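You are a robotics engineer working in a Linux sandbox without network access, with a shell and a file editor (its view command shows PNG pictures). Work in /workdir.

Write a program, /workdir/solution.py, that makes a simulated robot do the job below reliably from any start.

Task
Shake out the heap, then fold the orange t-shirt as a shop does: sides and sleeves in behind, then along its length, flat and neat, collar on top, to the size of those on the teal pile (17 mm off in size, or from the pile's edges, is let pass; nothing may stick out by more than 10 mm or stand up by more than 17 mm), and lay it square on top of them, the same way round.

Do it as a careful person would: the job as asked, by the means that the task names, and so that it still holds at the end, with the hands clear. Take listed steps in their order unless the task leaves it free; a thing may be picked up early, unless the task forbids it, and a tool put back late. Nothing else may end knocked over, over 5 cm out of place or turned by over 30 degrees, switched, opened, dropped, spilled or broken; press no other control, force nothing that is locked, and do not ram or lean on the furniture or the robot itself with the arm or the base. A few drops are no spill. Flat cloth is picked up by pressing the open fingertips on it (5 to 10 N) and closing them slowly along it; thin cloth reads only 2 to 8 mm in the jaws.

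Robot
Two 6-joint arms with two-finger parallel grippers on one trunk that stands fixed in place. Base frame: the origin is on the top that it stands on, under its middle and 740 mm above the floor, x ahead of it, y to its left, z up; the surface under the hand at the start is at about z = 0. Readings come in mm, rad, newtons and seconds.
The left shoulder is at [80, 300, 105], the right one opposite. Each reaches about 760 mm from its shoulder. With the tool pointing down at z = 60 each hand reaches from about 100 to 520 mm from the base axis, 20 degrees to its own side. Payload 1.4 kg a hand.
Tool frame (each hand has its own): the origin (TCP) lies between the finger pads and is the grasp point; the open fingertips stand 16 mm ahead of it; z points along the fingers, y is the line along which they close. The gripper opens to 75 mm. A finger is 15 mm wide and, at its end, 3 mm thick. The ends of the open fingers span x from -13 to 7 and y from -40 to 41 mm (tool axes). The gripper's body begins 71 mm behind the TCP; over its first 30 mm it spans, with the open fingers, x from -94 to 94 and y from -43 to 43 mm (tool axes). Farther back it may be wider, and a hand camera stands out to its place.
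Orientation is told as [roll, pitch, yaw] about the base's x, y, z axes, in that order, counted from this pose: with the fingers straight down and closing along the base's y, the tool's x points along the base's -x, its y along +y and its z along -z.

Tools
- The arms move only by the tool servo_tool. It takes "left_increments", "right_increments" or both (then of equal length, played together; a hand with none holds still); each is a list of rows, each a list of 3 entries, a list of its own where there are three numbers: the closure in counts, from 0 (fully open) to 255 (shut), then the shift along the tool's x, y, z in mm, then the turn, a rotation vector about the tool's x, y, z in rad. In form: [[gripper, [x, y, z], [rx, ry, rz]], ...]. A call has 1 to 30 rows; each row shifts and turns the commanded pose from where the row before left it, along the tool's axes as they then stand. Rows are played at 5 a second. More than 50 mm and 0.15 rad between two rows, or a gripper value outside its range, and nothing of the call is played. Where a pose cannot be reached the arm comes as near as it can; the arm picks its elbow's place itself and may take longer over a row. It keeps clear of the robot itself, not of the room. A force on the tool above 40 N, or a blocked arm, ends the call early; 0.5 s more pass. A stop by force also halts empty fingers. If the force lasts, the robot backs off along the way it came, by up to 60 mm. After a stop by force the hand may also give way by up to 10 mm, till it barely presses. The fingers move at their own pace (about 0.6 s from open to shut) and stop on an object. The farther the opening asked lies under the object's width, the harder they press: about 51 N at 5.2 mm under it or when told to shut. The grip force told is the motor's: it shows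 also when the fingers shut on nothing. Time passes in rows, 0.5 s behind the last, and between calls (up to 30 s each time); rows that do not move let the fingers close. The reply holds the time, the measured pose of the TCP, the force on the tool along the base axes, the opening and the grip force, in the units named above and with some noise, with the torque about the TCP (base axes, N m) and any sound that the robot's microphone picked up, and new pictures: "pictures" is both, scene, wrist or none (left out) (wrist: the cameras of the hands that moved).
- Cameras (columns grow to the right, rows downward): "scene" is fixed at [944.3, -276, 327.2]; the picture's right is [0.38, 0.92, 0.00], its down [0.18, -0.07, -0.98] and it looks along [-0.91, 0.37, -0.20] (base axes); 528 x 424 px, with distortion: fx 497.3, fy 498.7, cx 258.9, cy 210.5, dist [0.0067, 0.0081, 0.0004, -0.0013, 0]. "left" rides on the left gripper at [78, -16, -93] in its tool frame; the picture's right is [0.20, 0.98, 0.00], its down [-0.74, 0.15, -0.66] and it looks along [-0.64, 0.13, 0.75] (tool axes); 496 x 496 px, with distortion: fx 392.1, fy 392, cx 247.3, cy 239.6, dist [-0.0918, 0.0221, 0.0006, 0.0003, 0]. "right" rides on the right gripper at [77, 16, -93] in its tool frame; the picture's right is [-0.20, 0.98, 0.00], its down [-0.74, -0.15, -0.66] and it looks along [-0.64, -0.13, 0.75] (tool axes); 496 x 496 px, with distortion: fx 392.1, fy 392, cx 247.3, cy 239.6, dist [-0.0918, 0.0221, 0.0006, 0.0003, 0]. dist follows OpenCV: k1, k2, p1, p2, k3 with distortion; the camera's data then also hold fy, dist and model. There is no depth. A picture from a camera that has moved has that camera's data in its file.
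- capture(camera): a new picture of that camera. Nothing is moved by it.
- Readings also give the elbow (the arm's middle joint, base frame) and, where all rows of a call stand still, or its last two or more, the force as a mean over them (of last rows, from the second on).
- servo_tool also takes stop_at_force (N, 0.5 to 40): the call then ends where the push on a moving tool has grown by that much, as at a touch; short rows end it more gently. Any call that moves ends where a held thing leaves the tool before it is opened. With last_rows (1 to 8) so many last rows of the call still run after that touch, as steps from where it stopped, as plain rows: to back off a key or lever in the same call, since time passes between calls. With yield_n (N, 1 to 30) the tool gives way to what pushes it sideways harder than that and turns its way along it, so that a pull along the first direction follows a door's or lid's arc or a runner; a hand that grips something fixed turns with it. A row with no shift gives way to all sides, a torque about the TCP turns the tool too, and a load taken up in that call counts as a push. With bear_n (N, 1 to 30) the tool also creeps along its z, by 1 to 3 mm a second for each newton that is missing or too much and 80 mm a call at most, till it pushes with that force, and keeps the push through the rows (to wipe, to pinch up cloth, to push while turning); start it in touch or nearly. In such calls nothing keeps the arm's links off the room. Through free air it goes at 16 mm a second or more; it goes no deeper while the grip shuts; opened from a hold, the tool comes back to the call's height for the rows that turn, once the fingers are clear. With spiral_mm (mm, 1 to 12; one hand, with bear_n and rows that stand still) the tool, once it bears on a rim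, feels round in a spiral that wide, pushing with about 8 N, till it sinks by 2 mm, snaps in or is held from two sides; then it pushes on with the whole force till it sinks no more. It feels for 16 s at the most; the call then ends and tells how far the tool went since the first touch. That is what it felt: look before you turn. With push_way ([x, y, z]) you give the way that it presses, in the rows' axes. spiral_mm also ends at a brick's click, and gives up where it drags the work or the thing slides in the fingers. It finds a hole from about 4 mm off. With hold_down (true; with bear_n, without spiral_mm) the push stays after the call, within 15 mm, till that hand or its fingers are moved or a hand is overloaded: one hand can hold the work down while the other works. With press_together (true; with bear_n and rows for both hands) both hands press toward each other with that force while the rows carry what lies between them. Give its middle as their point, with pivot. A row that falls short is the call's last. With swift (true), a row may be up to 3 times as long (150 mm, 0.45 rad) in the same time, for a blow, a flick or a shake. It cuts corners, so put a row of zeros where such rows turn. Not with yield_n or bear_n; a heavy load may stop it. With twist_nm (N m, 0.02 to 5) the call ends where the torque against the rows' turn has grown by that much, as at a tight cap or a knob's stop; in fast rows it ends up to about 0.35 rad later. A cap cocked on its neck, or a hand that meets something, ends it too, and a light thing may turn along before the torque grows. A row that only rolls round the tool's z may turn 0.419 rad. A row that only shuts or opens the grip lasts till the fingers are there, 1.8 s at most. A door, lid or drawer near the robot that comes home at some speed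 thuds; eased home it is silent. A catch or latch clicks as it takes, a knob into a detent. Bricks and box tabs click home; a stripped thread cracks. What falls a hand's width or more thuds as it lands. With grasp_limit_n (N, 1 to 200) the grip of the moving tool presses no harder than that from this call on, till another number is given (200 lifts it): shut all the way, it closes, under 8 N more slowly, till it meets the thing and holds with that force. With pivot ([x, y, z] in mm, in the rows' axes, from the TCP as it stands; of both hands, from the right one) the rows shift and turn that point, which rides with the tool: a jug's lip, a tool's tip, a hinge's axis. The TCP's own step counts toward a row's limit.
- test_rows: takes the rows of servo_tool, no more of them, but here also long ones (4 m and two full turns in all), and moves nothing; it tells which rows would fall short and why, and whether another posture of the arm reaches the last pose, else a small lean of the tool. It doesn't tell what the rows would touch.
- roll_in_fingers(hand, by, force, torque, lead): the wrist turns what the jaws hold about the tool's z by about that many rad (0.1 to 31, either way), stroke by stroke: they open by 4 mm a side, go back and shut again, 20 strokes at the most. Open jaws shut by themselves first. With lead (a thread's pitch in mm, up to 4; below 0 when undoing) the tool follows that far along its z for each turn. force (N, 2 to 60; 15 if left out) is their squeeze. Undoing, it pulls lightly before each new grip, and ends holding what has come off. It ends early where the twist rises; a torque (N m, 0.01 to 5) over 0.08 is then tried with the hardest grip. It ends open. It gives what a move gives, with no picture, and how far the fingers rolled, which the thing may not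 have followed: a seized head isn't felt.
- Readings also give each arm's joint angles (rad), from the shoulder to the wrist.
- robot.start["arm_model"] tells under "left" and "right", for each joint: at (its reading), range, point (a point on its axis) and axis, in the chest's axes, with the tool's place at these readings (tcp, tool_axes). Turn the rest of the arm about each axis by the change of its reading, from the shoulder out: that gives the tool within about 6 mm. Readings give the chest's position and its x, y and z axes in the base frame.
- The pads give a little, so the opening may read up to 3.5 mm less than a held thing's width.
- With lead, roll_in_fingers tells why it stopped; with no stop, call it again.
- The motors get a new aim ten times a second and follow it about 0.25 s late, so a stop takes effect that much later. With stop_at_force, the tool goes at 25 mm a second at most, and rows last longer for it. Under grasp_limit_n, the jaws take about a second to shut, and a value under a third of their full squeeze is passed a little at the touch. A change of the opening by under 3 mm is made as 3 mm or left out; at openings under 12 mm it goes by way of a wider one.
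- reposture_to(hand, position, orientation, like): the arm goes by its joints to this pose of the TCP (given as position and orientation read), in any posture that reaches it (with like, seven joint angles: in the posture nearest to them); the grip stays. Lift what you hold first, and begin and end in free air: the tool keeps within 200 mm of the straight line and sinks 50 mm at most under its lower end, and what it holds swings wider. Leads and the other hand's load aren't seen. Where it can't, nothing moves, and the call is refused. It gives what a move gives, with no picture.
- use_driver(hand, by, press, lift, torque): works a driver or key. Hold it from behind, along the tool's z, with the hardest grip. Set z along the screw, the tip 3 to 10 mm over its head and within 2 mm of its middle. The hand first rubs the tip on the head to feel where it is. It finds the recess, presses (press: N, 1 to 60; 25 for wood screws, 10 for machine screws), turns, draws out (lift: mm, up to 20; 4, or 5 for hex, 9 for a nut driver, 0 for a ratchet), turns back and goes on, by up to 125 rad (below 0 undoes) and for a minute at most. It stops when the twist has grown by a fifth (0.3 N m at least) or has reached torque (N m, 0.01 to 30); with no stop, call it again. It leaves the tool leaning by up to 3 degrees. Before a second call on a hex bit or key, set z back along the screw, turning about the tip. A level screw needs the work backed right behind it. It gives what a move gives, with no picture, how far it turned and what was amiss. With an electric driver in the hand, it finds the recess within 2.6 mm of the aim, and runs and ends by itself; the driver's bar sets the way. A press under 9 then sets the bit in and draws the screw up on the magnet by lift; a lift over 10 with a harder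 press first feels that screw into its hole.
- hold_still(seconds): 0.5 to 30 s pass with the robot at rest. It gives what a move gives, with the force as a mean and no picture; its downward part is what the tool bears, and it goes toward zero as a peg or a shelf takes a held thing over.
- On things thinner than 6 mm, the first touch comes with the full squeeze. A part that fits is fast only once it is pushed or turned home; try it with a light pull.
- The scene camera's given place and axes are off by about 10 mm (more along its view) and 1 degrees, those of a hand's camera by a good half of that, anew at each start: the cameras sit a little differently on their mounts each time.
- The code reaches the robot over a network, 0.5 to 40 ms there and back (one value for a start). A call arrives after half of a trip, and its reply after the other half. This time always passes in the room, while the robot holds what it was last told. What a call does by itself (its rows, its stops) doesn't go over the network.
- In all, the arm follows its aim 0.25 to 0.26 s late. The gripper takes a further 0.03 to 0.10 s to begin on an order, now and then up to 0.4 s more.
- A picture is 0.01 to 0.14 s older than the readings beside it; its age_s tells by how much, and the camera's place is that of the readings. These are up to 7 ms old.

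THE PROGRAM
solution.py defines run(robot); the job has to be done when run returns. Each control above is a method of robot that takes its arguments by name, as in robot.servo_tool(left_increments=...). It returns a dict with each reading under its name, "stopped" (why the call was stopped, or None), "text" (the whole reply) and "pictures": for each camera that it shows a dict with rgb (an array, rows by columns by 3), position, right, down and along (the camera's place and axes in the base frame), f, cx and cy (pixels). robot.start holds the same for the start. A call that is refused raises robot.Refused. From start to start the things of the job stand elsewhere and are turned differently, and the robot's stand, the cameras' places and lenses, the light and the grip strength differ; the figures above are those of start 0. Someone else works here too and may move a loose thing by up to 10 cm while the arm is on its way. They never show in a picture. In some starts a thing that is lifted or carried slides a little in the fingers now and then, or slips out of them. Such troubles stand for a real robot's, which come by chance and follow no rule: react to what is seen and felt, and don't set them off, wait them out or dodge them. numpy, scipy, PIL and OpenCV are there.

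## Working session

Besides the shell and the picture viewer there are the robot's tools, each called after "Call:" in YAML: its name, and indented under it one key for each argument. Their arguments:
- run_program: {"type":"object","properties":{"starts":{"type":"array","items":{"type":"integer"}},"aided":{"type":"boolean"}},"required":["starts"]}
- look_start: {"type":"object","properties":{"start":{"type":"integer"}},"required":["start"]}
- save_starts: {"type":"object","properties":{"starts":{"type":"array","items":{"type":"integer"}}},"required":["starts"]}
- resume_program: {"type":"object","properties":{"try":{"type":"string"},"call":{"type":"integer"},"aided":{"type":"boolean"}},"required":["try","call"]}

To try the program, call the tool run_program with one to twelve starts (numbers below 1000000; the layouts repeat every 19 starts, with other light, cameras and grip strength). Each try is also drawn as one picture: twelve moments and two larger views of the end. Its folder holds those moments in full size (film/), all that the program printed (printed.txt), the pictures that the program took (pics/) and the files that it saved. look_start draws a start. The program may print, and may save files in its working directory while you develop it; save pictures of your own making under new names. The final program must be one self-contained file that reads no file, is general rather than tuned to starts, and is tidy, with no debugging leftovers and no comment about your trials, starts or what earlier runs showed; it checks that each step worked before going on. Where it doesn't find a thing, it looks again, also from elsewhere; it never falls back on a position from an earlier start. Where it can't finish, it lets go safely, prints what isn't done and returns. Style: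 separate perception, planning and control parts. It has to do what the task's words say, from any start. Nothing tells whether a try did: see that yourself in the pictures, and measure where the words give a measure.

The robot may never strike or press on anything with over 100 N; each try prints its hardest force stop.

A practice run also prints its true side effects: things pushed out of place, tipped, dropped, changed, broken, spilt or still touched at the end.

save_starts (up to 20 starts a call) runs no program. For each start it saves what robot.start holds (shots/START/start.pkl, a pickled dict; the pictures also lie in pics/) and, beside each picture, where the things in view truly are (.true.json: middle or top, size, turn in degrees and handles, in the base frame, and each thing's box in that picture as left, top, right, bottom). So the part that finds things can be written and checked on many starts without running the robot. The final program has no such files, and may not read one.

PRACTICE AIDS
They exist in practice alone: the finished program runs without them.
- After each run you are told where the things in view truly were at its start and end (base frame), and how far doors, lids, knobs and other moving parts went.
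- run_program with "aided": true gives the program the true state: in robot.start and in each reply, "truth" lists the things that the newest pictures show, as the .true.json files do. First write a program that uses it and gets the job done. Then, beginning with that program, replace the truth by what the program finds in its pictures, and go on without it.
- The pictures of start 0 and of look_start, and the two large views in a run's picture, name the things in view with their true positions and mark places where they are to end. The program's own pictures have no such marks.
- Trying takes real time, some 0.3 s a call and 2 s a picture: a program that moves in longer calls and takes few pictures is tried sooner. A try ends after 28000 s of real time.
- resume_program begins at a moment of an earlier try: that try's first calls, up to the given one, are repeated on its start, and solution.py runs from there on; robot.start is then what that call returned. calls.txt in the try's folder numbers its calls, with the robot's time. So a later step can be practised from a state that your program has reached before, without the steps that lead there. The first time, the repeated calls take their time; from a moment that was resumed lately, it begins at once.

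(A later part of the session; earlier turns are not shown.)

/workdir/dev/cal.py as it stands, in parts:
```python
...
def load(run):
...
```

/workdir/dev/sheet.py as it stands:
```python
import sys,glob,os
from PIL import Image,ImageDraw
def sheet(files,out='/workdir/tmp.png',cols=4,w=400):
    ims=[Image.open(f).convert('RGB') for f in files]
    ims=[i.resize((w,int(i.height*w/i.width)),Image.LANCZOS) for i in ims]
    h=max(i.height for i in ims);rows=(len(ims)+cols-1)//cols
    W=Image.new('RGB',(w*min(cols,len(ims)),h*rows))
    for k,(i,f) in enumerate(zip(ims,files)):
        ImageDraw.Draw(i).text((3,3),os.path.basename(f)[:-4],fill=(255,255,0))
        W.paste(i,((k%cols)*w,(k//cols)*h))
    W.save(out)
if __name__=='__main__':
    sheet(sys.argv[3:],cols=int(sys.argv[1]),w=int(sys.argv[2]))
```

View /workdir/runs/039_start3/film.png

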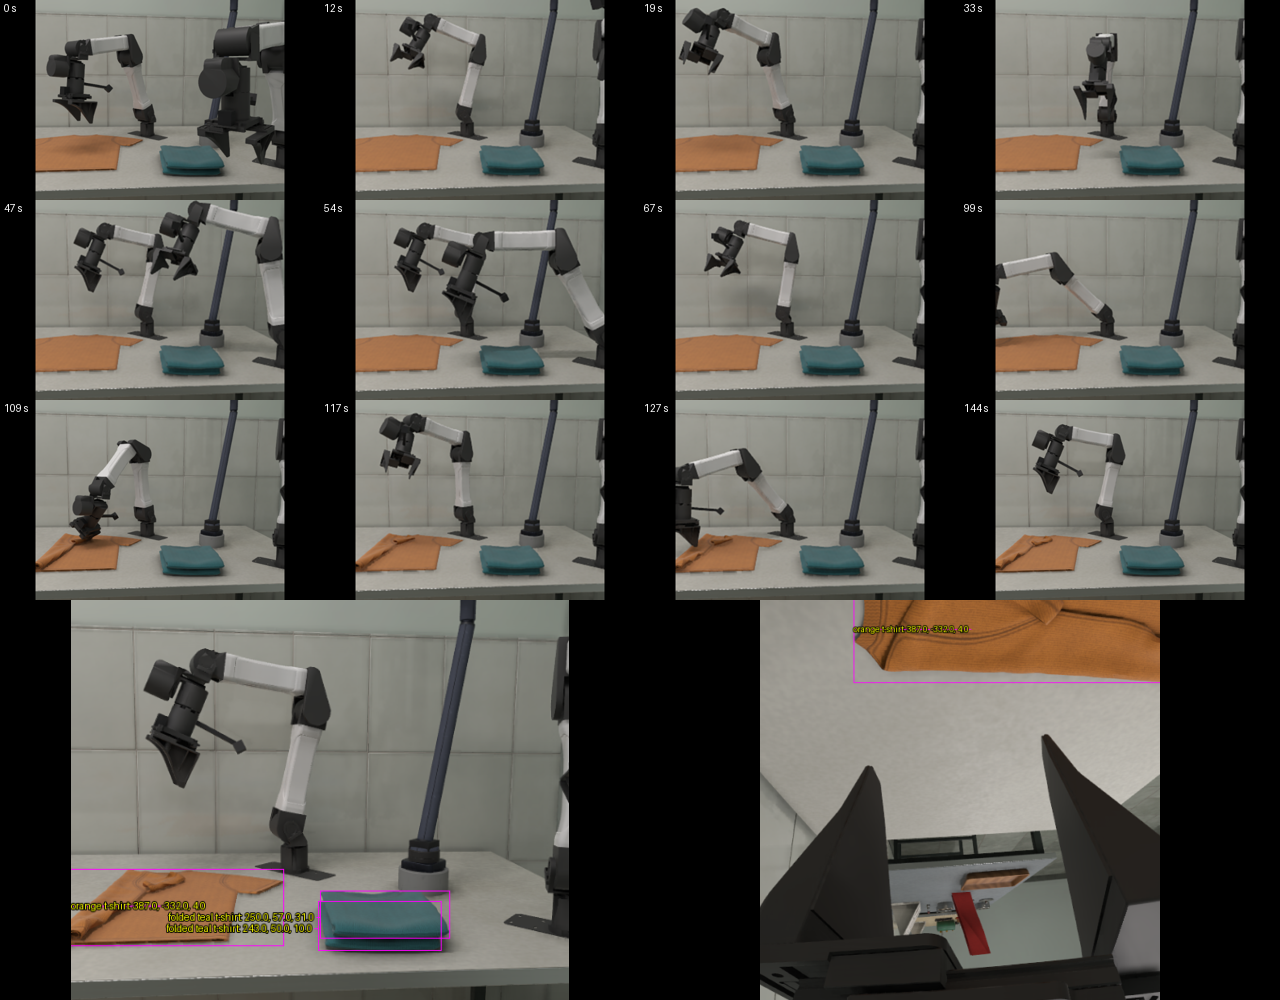

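```bash
cd /workdir && ls runs/039_start16/v*shirt.png runs/039_start18/v*shirt.png; python3 dev/sheet.py 3 500 $(ls runs/039_start16/v*shirt.png | tail -4) $(ls runs/039_start18/v*shirt.png | tail -2); grep -n -B12 -A3 "^R packet 100" runs/039_start1/log.txt | cut -c1-220; ls runs/039_start1/pics | sed -n 1,400p | tr '\n' ' ' | sed 's/\.png//g; s/[0-9]*_[a-z]*\.json //g' | cut -c1-1500
```

```text
runs/039_start16/v033_shirt.png
runs/039_start16/v065_shirt.png
runs/039_start16/v072_shirt.png
runs/039_start16/v080_shirt.png
runs/039_start16/v089_shirt.png
runs/039_start18/v009_shirt.png
runs/039_start18/v019_shirt.png
runs/039_start18/v051_shirt.png
runs/039_start18/v058_shirt.png
125-  [93] move<glide<nip               t=242.1 real=791 l aim[139.   70.4  24.2] off[-0.  -0.4 -2.4] z[ -7 -50 -86] F[-0.6 -0.8 -0.9] e=2.70 w=3.7 
126-  [93] move<glide<nip               t=242.1 real=791 r aim[141.1 -94.2  24. ] off[ 0.8 -2.   0. ] z[ -6  45 -89] F[-0.4  0.2 -1.1] e=2.68 w=2.7 
127-R   nip 93 True [3.7, 2.7]
128-  [95] move<fold_in_half<run        t=249.7 real=864 l aim[509.  77.  26.] off[-0.9 -1.3  4.1] z[  1 -91 -41] F[-3.8 -1.   0.1] e=1.22 w=3.4 
129-  [95] move<fold_in_half<run        t=249.7 real=864 r aim[510.9 -87.8  26. ] off[0.2 3.3 9.2] z[ -2  92 -40] F[-1.7  0.4  1. ] e=0.81 w=2.7 
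130-  [96] move<slip_out<fold_in_half   t=252.5 real=878 l aim[508.2 121.6 113.9] off[-0.4 -2.1 -8.5] z[  3 -91 -41] F[ 1.6  0.5 -0.1] e=1.03 w=25.5 
131-  [96] move<slip_out<fold_in_half   t=252.5 real=878 r aim[ 511.6 -132.5  113.9] off[-0.3  1.1 -3.3] z[  4  91 -41] F[0.2 0.4 0.1] e=0.62 w=25.5 
132-  [97] travel<park<look_at          t=254.3 real=881 l aim[283.4 405.5 197. ] off[ 2.7 -1.1  2.7] z[ 26  10 -96] F[0.3 0.  0.8] e=1.59 w=75.1 
133-  [98] travel<look_from<look_at     t=256.9 real=884 r aim[372.9 -33.7 280.6] off[ 2.7 -0.6 -3. ] z[ 23  48 -85] F[-1.5 -0.8 -1. ] e=1.12 w=74.8 
134-  [99] travel<look_from<look_at     t=258.1 real=886 r aim[367.7 -33.8 280.6] off[ 2.8  0.  -1.5] z[ 22  48 -85] F[ 0.2 -0.1 -0.5] e=1.13 w=74.8 
135-   match (460,0,3.23) 0.86 0.99
136-  [100] travel<look_from<look_at     t=259.2 real=888 r aim[388.4 -27.6 280.9] off[-2.9  0.6  4.2] z[ 24  49 -84] F[-0.7  0.2  0.3] e=1.04 w=74.8 
137:R packet 100 (439,-8,3.20) 225x196
138-R   packet own [[-72, -65, 6], [-67, 77, 5], [-15, 50, 18], [2, -82, 19]] neck [-104.    5.] top 42.0 open 0.29
139-  [101] travel<park<pat              t=262.0 real=891 r aim[ 279.9 -417.5  205.3] off[3.9 1.3 2.5] z[ 33 -16 -93] F[ 0.1 -0.3  0.7] e=1.58 w=74.8 
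140-  [102] travel<pat<fold_in_half      t=264.2 real=894 l aim[465.4  51.5  63. ] off[ 0.3 -3.1  1.8] z[ 13  -8 -99] F[-1.2  0.6 -2. ] e=0.58 w=20.1 
000_left 000_right 000_scene 002_left 002_right 003_left 003_right 005_left 005_right 007_left 010_right 012_right 014_right 015_right 016_right 018_right 019_right 020_right 022_right 023_right 025_left 027_left 028_left 029_left 031_left 032_left 033_left 035_left 036_left 038_left 039_left 040_left 041_left 043_left 044_left 047_right 059_right 060_right 062_left 064_left 066_right 074_right 074_scene 075_right 075_scene 076_right 078_left 089_left 096_left 096_scene 097_left 097_scene 098_left 100_right 109_left 112_right 124_right 125_right 126_right 133_right 134_right 137_left 146_right 147_right 149_left 150_left 151_left 153_left 154_left 156_right 157_right 159_left 162_left 162_right 162_scene 163_left 163_right 163_scene 164_left 164_right 164_scene 165_left 165_right 165_scene 166_left 166_right 166_scene 168_left 169_left 170_left 171_left 173_right 174_right 177_left 179_left 179_right 179_scene 180_left 180_right 180_scene 181_left 181_right 181_scene 182_left 182_right 182_scene 183_left 183_right 183_scene 184_left 184_right 184_scene 185_left 185_right 185_scene 186_left 186_right 186_scene 187_left 187_right 187_scene 188_left 188_right 188_scene 196_left 197_left 198_left 199_left 205_left 206_left 207_left 208_left 214_left 215_left 216_left 217_left 
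```

View /workdir/tmp.png

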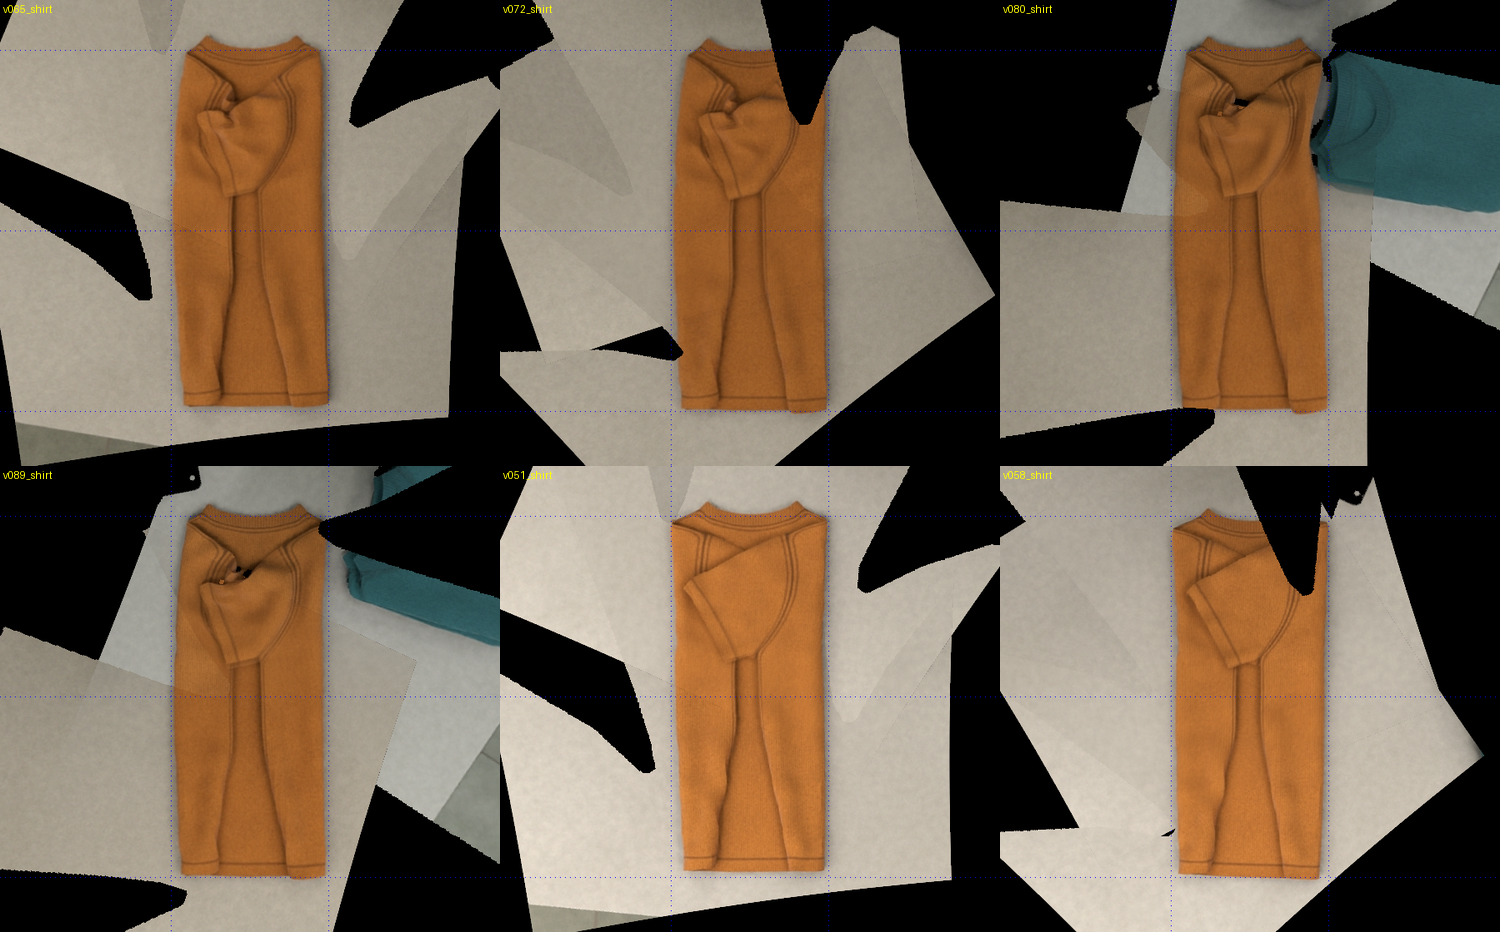

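```bash
cd /workdir/runs/039_start1 && for n in 124 125 126; do python3 -c "
import json;d=json.load(open('pics/${n}_right.json'));print({k:v for k,v in d.items() if k in('position','along','right','age_s')})"; done; sed -n 96,102p calls.txt | cut -c1-400; cd /workdir; python3 dev/sheet.py 3 496 runs/039_start1/pics/12[456]_right.png
```

```text
{'position': [364.6, -27.2, 401.1], 'right': [0.9874, -0.0763, 0.1386], 'along': [0.1183, -0.2257, -0.967], 'age_s': 0.111}
{'position': [360.2, -26.2, 402.1], 'right': [0.9881, -0.0747, 0.1347], 'along': [0.1147, -0.227, -0.9672], 'age_s': 0.108}
{'position': [372.7, -21.6, 407.0], 'right': [0.9846, -0.0804, 0.1552], 'along': [0.1346, -0.2179, -0.9667], 'age_s': 0.111}
96 252.5 s servo_tool
97 254.3 s servo_tool
98 256.9 s servo_tool
99 258.1 s servo_tool
100 259.2 s servo_tool
101 262.0 s servo_tool
102 264.2 s servo_tool
```

View /workdir/tmp.png

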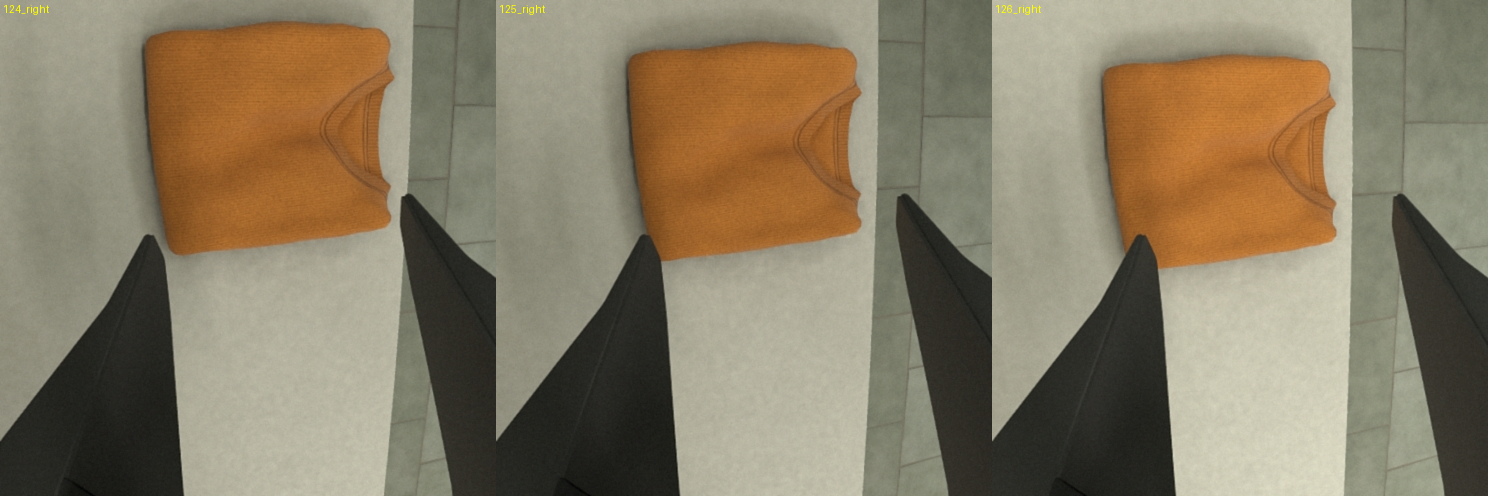

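```bash
cd /workdir && for s in 0 10 12 14 15 16 18 4 6 7; do echo == $s; grep -E "^R (FINAL|pile)|^R   scoop" runs/039_start$s/log.txt | tail -3 | sed 's/np.float64//g; s/0000000000[0-9]*//g' | cut -c1-250;  grep -E "glide<lay_on" runs/039_start$s/log.txt | tail -4 | sed 's/real=[0-9]* //' | cut -c36-190; done
```

```text
== 0
R pile 113 (332,464,-0.23) 218x180 [([4.0, -1.0], -0.7), ([-5.0, -3.0], -2.7)]
R   scoop 122 True [8.2, 8.2] {'left': (0.8), 'right': (1.1102230246251565e-16)}
R FINAL box u -120.5 109.0 v -97.5 103.5 rect [-4.  2.] [201. 228.] 3.2 sides [(-96, 91), (-94, 97), (-91, 99), (-94, 102), (-81, 103), (-85, 100)] ends [(-105, 101), (-105, 107), (-111, 104)]
  t=357.6 l aim[342.9 511.5 102. ] off[ 0.3 -1.3  3.7] z[ 61 -55 -58] F[-0.5  0.2  0. ] e=1.41 w=8.0 
  t=357.6 r aim[318.8 410.2 102. ] off[ 0.7 -1.   6. ] z[ 23  91 -34] F[-0.3 -1.4 -0.2] e=0.54 w=8.0 
  t=359.6 l aim[347.3 531.8  57.4] off[-1.4 -5.2  7.2] z[ 60 -59 -54] F[-0.8 -2.1  1.3] e=1.35 w=8.2 
  t=359.6 r aim[313.8 391.4  55.8] off[-1.   3.7  0.2] z[ 21  88 -43] F[ 2.3  5.7 -1.1] e=0.72 w=8.0 
== 10
R pile 124 (298,388,-0.45) 219x176 [([4.0, 1.0], -1.3), ([-3.0, -7.0], -3.3)]
R   scoop 133 True [6.5, 7.8] {'left': (0.8), 'right': (-0.39999999999999997)}
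R FINAL box u -116.0 107.5 v -106.5 94.5 rect [-4. -6.] [191. 217.] -4.2 sides [(-91, 94), (-97, 93), (-96, 90), (-96, 84), (-102, 76), (-106, 70)] ends [(-108, 97), (-98, 104), (-107, 104)]
  t=386.3 l aim[319.2 431.2 102. ] off[-3.3  0.4 -2.1] z[ 46 -65 -60] F[-0.3 -0.8  0.9] e=1.71 w=6.5 
  t=386.3 r aim[274.9 339.3 102. ] off[-0.1 -2.2  2.3] z[ -6  76 -65] F[ 0.4 -1.5 -0.4] e=0.87 w=7.8 
  t=388.3 l aim[330.2 449.   61.4] off[-4.1 -2.6  0.8] z[ 45 -71 -55] F[-1.2 -2.1  0.5] e=1.64 w=6.5 
  t=388.3 r aim[266.3 322.8  58.4] off[0.3 1.1 2. ] z[  2  94 -33] F[0.6 0.9 0.5] e=1.66 w=7.6 
== 12
R pile 111 (399,513,-0.27) 215x179 [([1.0, -2.0], -1.2), ([-8.0, -5.0], -3.2)]
R   scoop 120 True [4.8, 8.0] {'left': (0.8), 'right': (1.1102230246251565e-16)}
R FINAL box u -117.5 103.0 v -118.5 88.5 rect [-10. -14.] [205. 220.] -2.7 sides [(-97, 87), (-102, 88), (-106, 88), (-115, 88), (-115, 82), (-115, 73)] ends [(-107, 97), (-101, 100), (-101, 101)]
  t=360.4 r aim[369.4 422.6 102. ] off[ 1.7 -1.6  2.3] z[ 26  94 -22] F[ 0.3  0.7 -0.1] e=0.54 w=7.7 
  t=362.5 l aim[413.8 569.1  57.3] off[-2.2 -5.8  6.3] z[ 60 -58 -56] F[-0.9 -4.9  1.6] e=0.95 w=4.8 
  t=362.5 r aim[370.3 423.1  58.4] off[ 0.1 -0.3  8. ] z[ 26  94 -23] F[-0.7 -2.4  1.1] e=0.55 w=7.7 
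  t=367.1 l aim[419.9 583.9  57.3] off[-0.7 -7.5  6. ] z[ 61 -56 -57] F[-1.2 -3.3  0.2] e=0.86 w=4.8 
== 14
R pile 105 (387,289,0.14) 215x180 [([-1.0, -2.0], 0.0), ([-14.0, -10.0], -3.0)]
R   scoop 115 True [6.3, 7.3] {'left': (0.2), 'right': (1.1102230246251565e-16)}
R FINAL box u -116.0 104.5 v -102.0 105.0 rect [-6.  2.] [207. 220.] 0.0 sides [(-102, 105), (-102, 103), (-100, 100), (-96, 96), (-90, 91), (-90, 84)] ends [(-104, 95), (-104, 104), (-108, 101)]
  t=350.7 l aim[379.8 340.6 102. ] off[1.2 0.3 5.6] z[ 30 -67 -68] F[-0.4 -0.2 -0.8] e=1.67 w=5.9 
  t=350.7 r aim[395.  231.5 102. ] off[-0.7 -1.7  5.8] z[-11  81 -58] F[ 0.5  0.2 -0.1] e=0.58 w=6.9 
  t=352.8 l aim[376.2 360.2  56.1] off[-1.8 -0.7  2.4] z[ 32 -86 -40] F[-1.6 -1.6  0.4] e=1.61 w=5.9 
  t=352.8 r aim[398.3 212.9  56. ] off[-2.   4.1 -1.1] z[-14  92 -37] F[1.4 2.1 0.5] e=1.20 w=6.9 
== 15
R pile 84 (340,422,0.56) 215x179 [([-2.0, -2.0], -0.3), ([-9.0, -3.0], -3.3)]
R   scoop 103 True [5.1, 7.4] {'left': (0.2), 'right': (0.2)}
R FINAL box u -114.5 109.0 v -103.5 103.5 rect [-6. -0.] [203. 223.] -4.8 sides [(-90, 96), (-94, 97), (-99, 103), (-102, 100), (-102, 90), (-102, 84)] ends [(-104, 98), (-101, 106), (-101, 109)]
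  t=312.1 l aim[313.  464.1 102. ] off[ 1.9 -0.9  4.2] z[ 55 -48 -68] F[0.7 0.2 1. ] e=1.69 w=5.1 
  t=312.1 r aim[369.7 374.4 102. ] off[ 1.9 -2.3  2.3] z[-32  91 -26] F[-2.  -1.  -0.3] e=0.59 w=7.0 
  t=314.2 l aim[300.9 481.6  57.1] off[ 0.8 -1.7  1.3] z[ 64 -63 -45] F[-0.5 -0.5  0.4] e=1.65 w=5.1 
  t=314.2 r aim[379.1 359.1  58.4] off[-3.3  2.   5.2] z[-34  91 -23] F[-0.5  1.   0.5] e=0.78 w=7.0 
== 16
R pile 135 (220,77,1.05) 216x183 [([-1.0, 1.0], -0.4), ([-14.0, -9.0], -3.4)]
R   scoop 144 True [7.2, 7.5] {'left': (0.2), 'right': (0.2)}
R FINAL box u -120.5 115.0 v -106.5 108.0 rect [-1.  1.] [214. 235.] -2.4 sides [(-91, 97), (-93, 105), (-97, 106), (-103, 108), (-85, 103), (-79, 99)] ends [(-107, 113), (-105, 113), (-108, 106)]
  t=550.4 l aim[177.2 100.9 102. ] off[ 1.  -1.8  4.4] z[ 50  -6 -87] F[-0.5  0.6  0.8] e=2.11 w=6.9 
  t=550.4 r aim[268.   49.3 102. ] off[-0.9 -2.8  0.5] z[-49  50 -71] F[-3.3 -1.7 -1.7] e=1.09 w=7.5 
  t=552.4 l aim[159.2 112.1  56.9] off[ 5.1 -2.5  6.7] z[ 41  -5 -91] F[-0.3 -0.5  3.4] e=2.24 w=6.9 
  t=552.4 r aim[286.   41.4  59.6] off[-1.7 -1.5  4.3] z[-58  58 -57] F[-0.7 -0.4  0.1] e=1.10 w=7.5 
== 18
R pile 95 (217,96,0.71) 215x177 [([-1.0, 1.0], 0.1), ([-11.0, 1.0], -2.9)]
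R   scoop 104 True [7.8, 7.3] {'left': (0.4), 'right': (1.1102230246251565e-16)}
R FINAL box u -116.0 109.0 v -102.0 100.5 rect [-4. -0.] [202. 226.] -0.8 sides [(-88, 99), (-99, 100), (-100, 100), (-100, 100), (-97, 97), (-100, 87)] ends [(-98, 104), (-101, 109), (-104, 107)]
  t=397.0 l aim[184.  133.9 102. ] off[ 0.7 -0.3  2. ] z[ 53  -5 -84] F[ 0.3 -0.4  1. ] e=2.31 w=7.3 
  t=397.0 r aim[254.  53. 102.] off[-1.1 -1.4  3.8] z[-47  54 -70] F[-0.6 -0.6  0.1] e=1.26 w=7.0 
  t=399.0 l aim[170.4 149.2  58.6] off[ 2.4 -2.4  4. ] z[ 48   0 -88] F[-0.6  0.1  1.8] e=2.45 w=7.3 
  t=399.0 r aim[267.9  38.9  57.3] off[-4.4 -0.7  3.5] z[-61  70 -37] F[-2.3 -0.1  0.5] e=1.35 w=7.0 
== 4
R pile 109 (259,485,-0.31) 213x177 [([-1.0, -2.0], -1.0), ([-9.0, -7.0], -3.0)]
R   scoop 119 True [7.0, 8.1] {'left': (0.8), 'right': (-0.39999999999999997)}
R FINAL box u -113.0 112.0 v -100.5 99.0 rect [-3. -5.] [200. 220.] -4.3 sides [(-96, 99), (-100, 99), (-97, 96), (-96, 94), (-94, 88), (-99, 82)] ends [(-102, 92), (-99, 104), (-101, 112)]
  t=353.8 l aim[274.1 531.1 102. ] off[-1.8 -1.8  2.5] z[ 61 -43 -66] F[ 0.2 -0.5  0.7] e=1.61 w=4.6 
  t=353.8 r aim[242.  432.2 102. ] off[ 2.4 -2.   6.4] z[-11  92 -38] F[-0.8 -1.2 -0.2] e=0.56 w=8.1 
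  t=355.8 l aim[281.5 551.3  58.2] off[-2.3 -3.1  5.9] z[ 60 -50 -63] F[-0.1 -0.9  2.3] e=1.52 w=4.6 
  t=355.8 r aim[234.2 414.5  55.5] off[2.7 2.1 0.2] z[-12  91 -39] F[1.  3.2 0.7] e=0.88 w=8.1 
== 6
R pile 127 (396,425,-0.00) 213x177 [([-0.0, -1.0], -0.8), ([-10.0, -3.0], -2.8)]
R   scoop 136 True [6.2, 8.7] {'left': (0.6), 'right': (1.1102230246251565e-16)}
R FINAL box u -114.5 100.0 v -96.0 96.0 rect [-7. -0.] [192. 214.] 0.0 sides [(-90, 96), (-93, 96), (-96, 94), (-93, 91), (-93, 88), (-91, 79)] ends [(-102, 97), (-101, 100), (-104, 98)]
  t=392.9 l aim[396.4 472.5 102. ] off[-0.  -0.3  1.6] z[ 56 -59 -58] F[-0.4  0.3  0.3] e=1.39 w=6.2 
  t=392.9 r aim[396.  371.3 102. ] off[-4.5 -1.5  0.2] z[  1  94 -35] F[ 0.7  0.4 -0.2] e=0.60 w=8.4 
  t=395.0 l aim[396.6 492.6  58.9] off[-0.4 -1.5  2.8] z[ 57 -68 -46] F[-0.6 -2.2  0.6] e=1.26 w=6.2 
  t=395.0 r aim[399.  352.4  59.9] off[-6.3  3.3 -1.8] z[ -1  92 -39] F[0.3 2.8 0.2] e=0.78 w=8.4 
== 7
R pile 85 (354,454,-0.18) 216x179 [([3.0, -1.0], -0.7), ([-7.0, -1.0], -3.7)]
R   scoop 94 True [7.8, 7.4] {'left': (0.8), 'right': (0.2)}
R FINAL box u -117.5 104.5 v -96.0 93.0 rect [-6. -2.] [189. 222.] 0.0 sides [(-94, 93), (-96, 93), (-96, 93), (-94, 91), (-90, 87), (-88, 81)] ends [(-99, 100), (-96, 104), (-108, 103)]
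 t=289.7 l aim[362.3 500.1 102. ] off[-2.3 -1.5  1. ] z[ 61 -61 -51] F[-0.2 -1.4 -0.5] e=1.40 w=7.4 
 t=289.7 r aim[344.3 401.6 102. ] off[ 1.8 -3.4  1.2] z[ 37  87 -32] F[-0.7 -1.6  0.7] e=0.57 w=7.4 
 t=291.7 l aim[367.5 520.7  59.3] off[-1.9 -3.5  3.9] z[ 62 -63 -47] F[-1.3 -2.   0.5] e=1.32 w=7.4 
 t=291.7 r aim[339.4 384.4  59.2] off[ 0.6  1.9 -1.4] z[ 36  84 -40] F[0.7 3.2 0.3] e=0.72 w=7.4 
```

```bash
cd /workdir && for s in 0 1 10 12 14 15 16 18 4 6 7; do echo -n "$s "; grep -E "^R shirt" runs/039_start$s/log.txt | tail -1 | cut -d']' -f2; done; for s in 0 1 12 15; do n=$(ls runs/039_start$s/pics | grep scene.png | sed -n '/^0[0-9][0-9]/!p' | head -40 | tr '\n' ' '); echo $s $n; done; grep -n "scoop" runs/039_start12/log.txt | cut -c1-170
```

```text
0  [(-90, 90), (-90, 88), (-90, 90), (-94, 90), (-94, 92), (-94, 90), (-89, 90)
1  [(-86, 91), (-89, 93), (-89, 92), (-91, 92), (-91, 90), (-91, 90), (-85, 90)
10  [(-88, 90), (-88, 94), (-90, 92), (-90, 88), (-90, 88), (-90, 90), (-88, 90)
12  [(-88, 90), (-90, 92), (-92, 90), (-96, 90), (-95, 90), (-94, 92), (-90, 92)
14  [(-94, 98), (-90, 98), (-87, 92), (-87, 86), (-85, 84), (-85, 84), (-85, 80)
15  [(-82, 88), (-86, 90), (-88, 90), (-92, 90), (-93, 92), (-93, 92), (-89, 92)
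16  [(-76, 84), (-82, 86), (-86, 84), (-88, 86), (-88, 86), (-86, 86), (-80, 88)
18  [(-92, 90), (-90, 90), (-86, 88), (-88, 86), (-85, 86), (-85, 84), (-83, 82)
4  [(-82, 94), (-85, 94), (-87, 90), (-89, 86), (-91, 88), (-89, 90), (-83, 92)
6  [(-84, 92), (-84, 90), (-85, 86), (-83, 82), (-83, 82), (-85, 82), (-85, 80)
7  [(-84, 86), (-86, 84), (-85, 84), (-85, 82), (-85, 82), (-85, 86), (-85, 88)
0 150_scene.png 151_scene.png 152_scene.png 153_scene.png 154_scene.png 155_scene.png 156_scene.png 157_scene.png 158_scene.png 159_scene.png
1 162_scene.png 163_scene.png 164_scene.png 165_scene.png 166_scene.png 179_scene.png 180_scene.png 181_scene.png 182_scene.png 183_scene.png 184_scene.png 185_scene.png 186_scene.png 187_scene.png 188_scene.png
12 148_scene.png 149_scene.png 150_scene.png 151_scene.png 152_scene.png 153_scene.png 154_scene.png 155_scene.png 156_scene.png 157_scene.png 158_scene.png 159_scene.png
15 129_scene.png 130_scene.png 131_scene.png 132_scene.png 133_scene.png 134_scene.png 135_scene.png 136_scene.png 137_scene.png 138_scene.png
161:  [117] move<descend<scoop           t=343.0 real=1163 l aim[446.4 146.7  36.6] off[3.  3.3 2.1] z[  6 -94 -32] F[0.1 0.7 0.9] e=1.63 w=54.1 
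162:  [117] move<descend<scoop           t=343.0 real=1163 r aim[327.6 -24.2  36.6] off[1.4 2.5 4.6] z[ 65  70 -30] F[ 0.5 -0.8  0.9] e=2.90 w=53.7 
163:  [118] move<scoop<lay_on_pile       t=345.6 real=1189 l aim[447.   91.7  24.4] off[5.7 7.5 4.3] z[  8 -94 -32] F[1.2 2.1 1.1] e=1.79 w=53.9 
164:  [118] move<scoop<lay_on_pile       t=345.6 real=1189 r aim[350.7  -0.2  22.6] off[-0.1  2.1  9.1] z[ 63  71 -32] F[-1.6 -1.3  1.6] e=2.78 w=53.7 
165:  [119] move<scoop<lay_on_pile       t=347.8 real=1228 l aim[444.4 102.6  -8.2] off[ 3.2 -3.9 15.4] z[ 17 -88 -45] F[ 0.4 -0.7  3.6] e=1.95 w=4.9 
166:  [119] move<scoop<lay_on_pile       t=347.8 real=1228 r aim[339.1 -13.  -15.7] off[ 9.3 12.7 28.7] z[ 49  76 -42] F[-0.9 -0.7  1.6] e=2.76 w=8.2 
167:  [120] move<glide<scoop             t=349.4 real=1255 l aim[446.4 104.1  23.1] off[-0.1  0.3 -1.2] z[ 10 -92 -37] F[-1.6 -0.8  0.6] e=1.86 w=4.8 
168:  [120] move<glide<scoop             t=349.4 real=1255 r aim[343.9  -7.2  23.1] off[-0.6  1.2  0.4] z[ 60  72 -36] F[ 1.   0.5 -0.1] e=2.81 w=8.0 
169:R   scoop 120 True [4.8, 8.0] {'left': np.float64(0.8000000000000002), 'right': np.float64(1.1102230246251565e-16)}
```

```bash
cd /workdir && python3 dev/sheet.py 5 390 runs/039_start12/pics/1{48,49,50,51,52}_left.png runs/039_start15/pics/1{29,30,31,32,33}_left.png runs/039_start0/pics/15[0-4]_left.png runs/039_start12/pics/1{48,49,50,51,52}_right.png
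```

```text
(no output)
```

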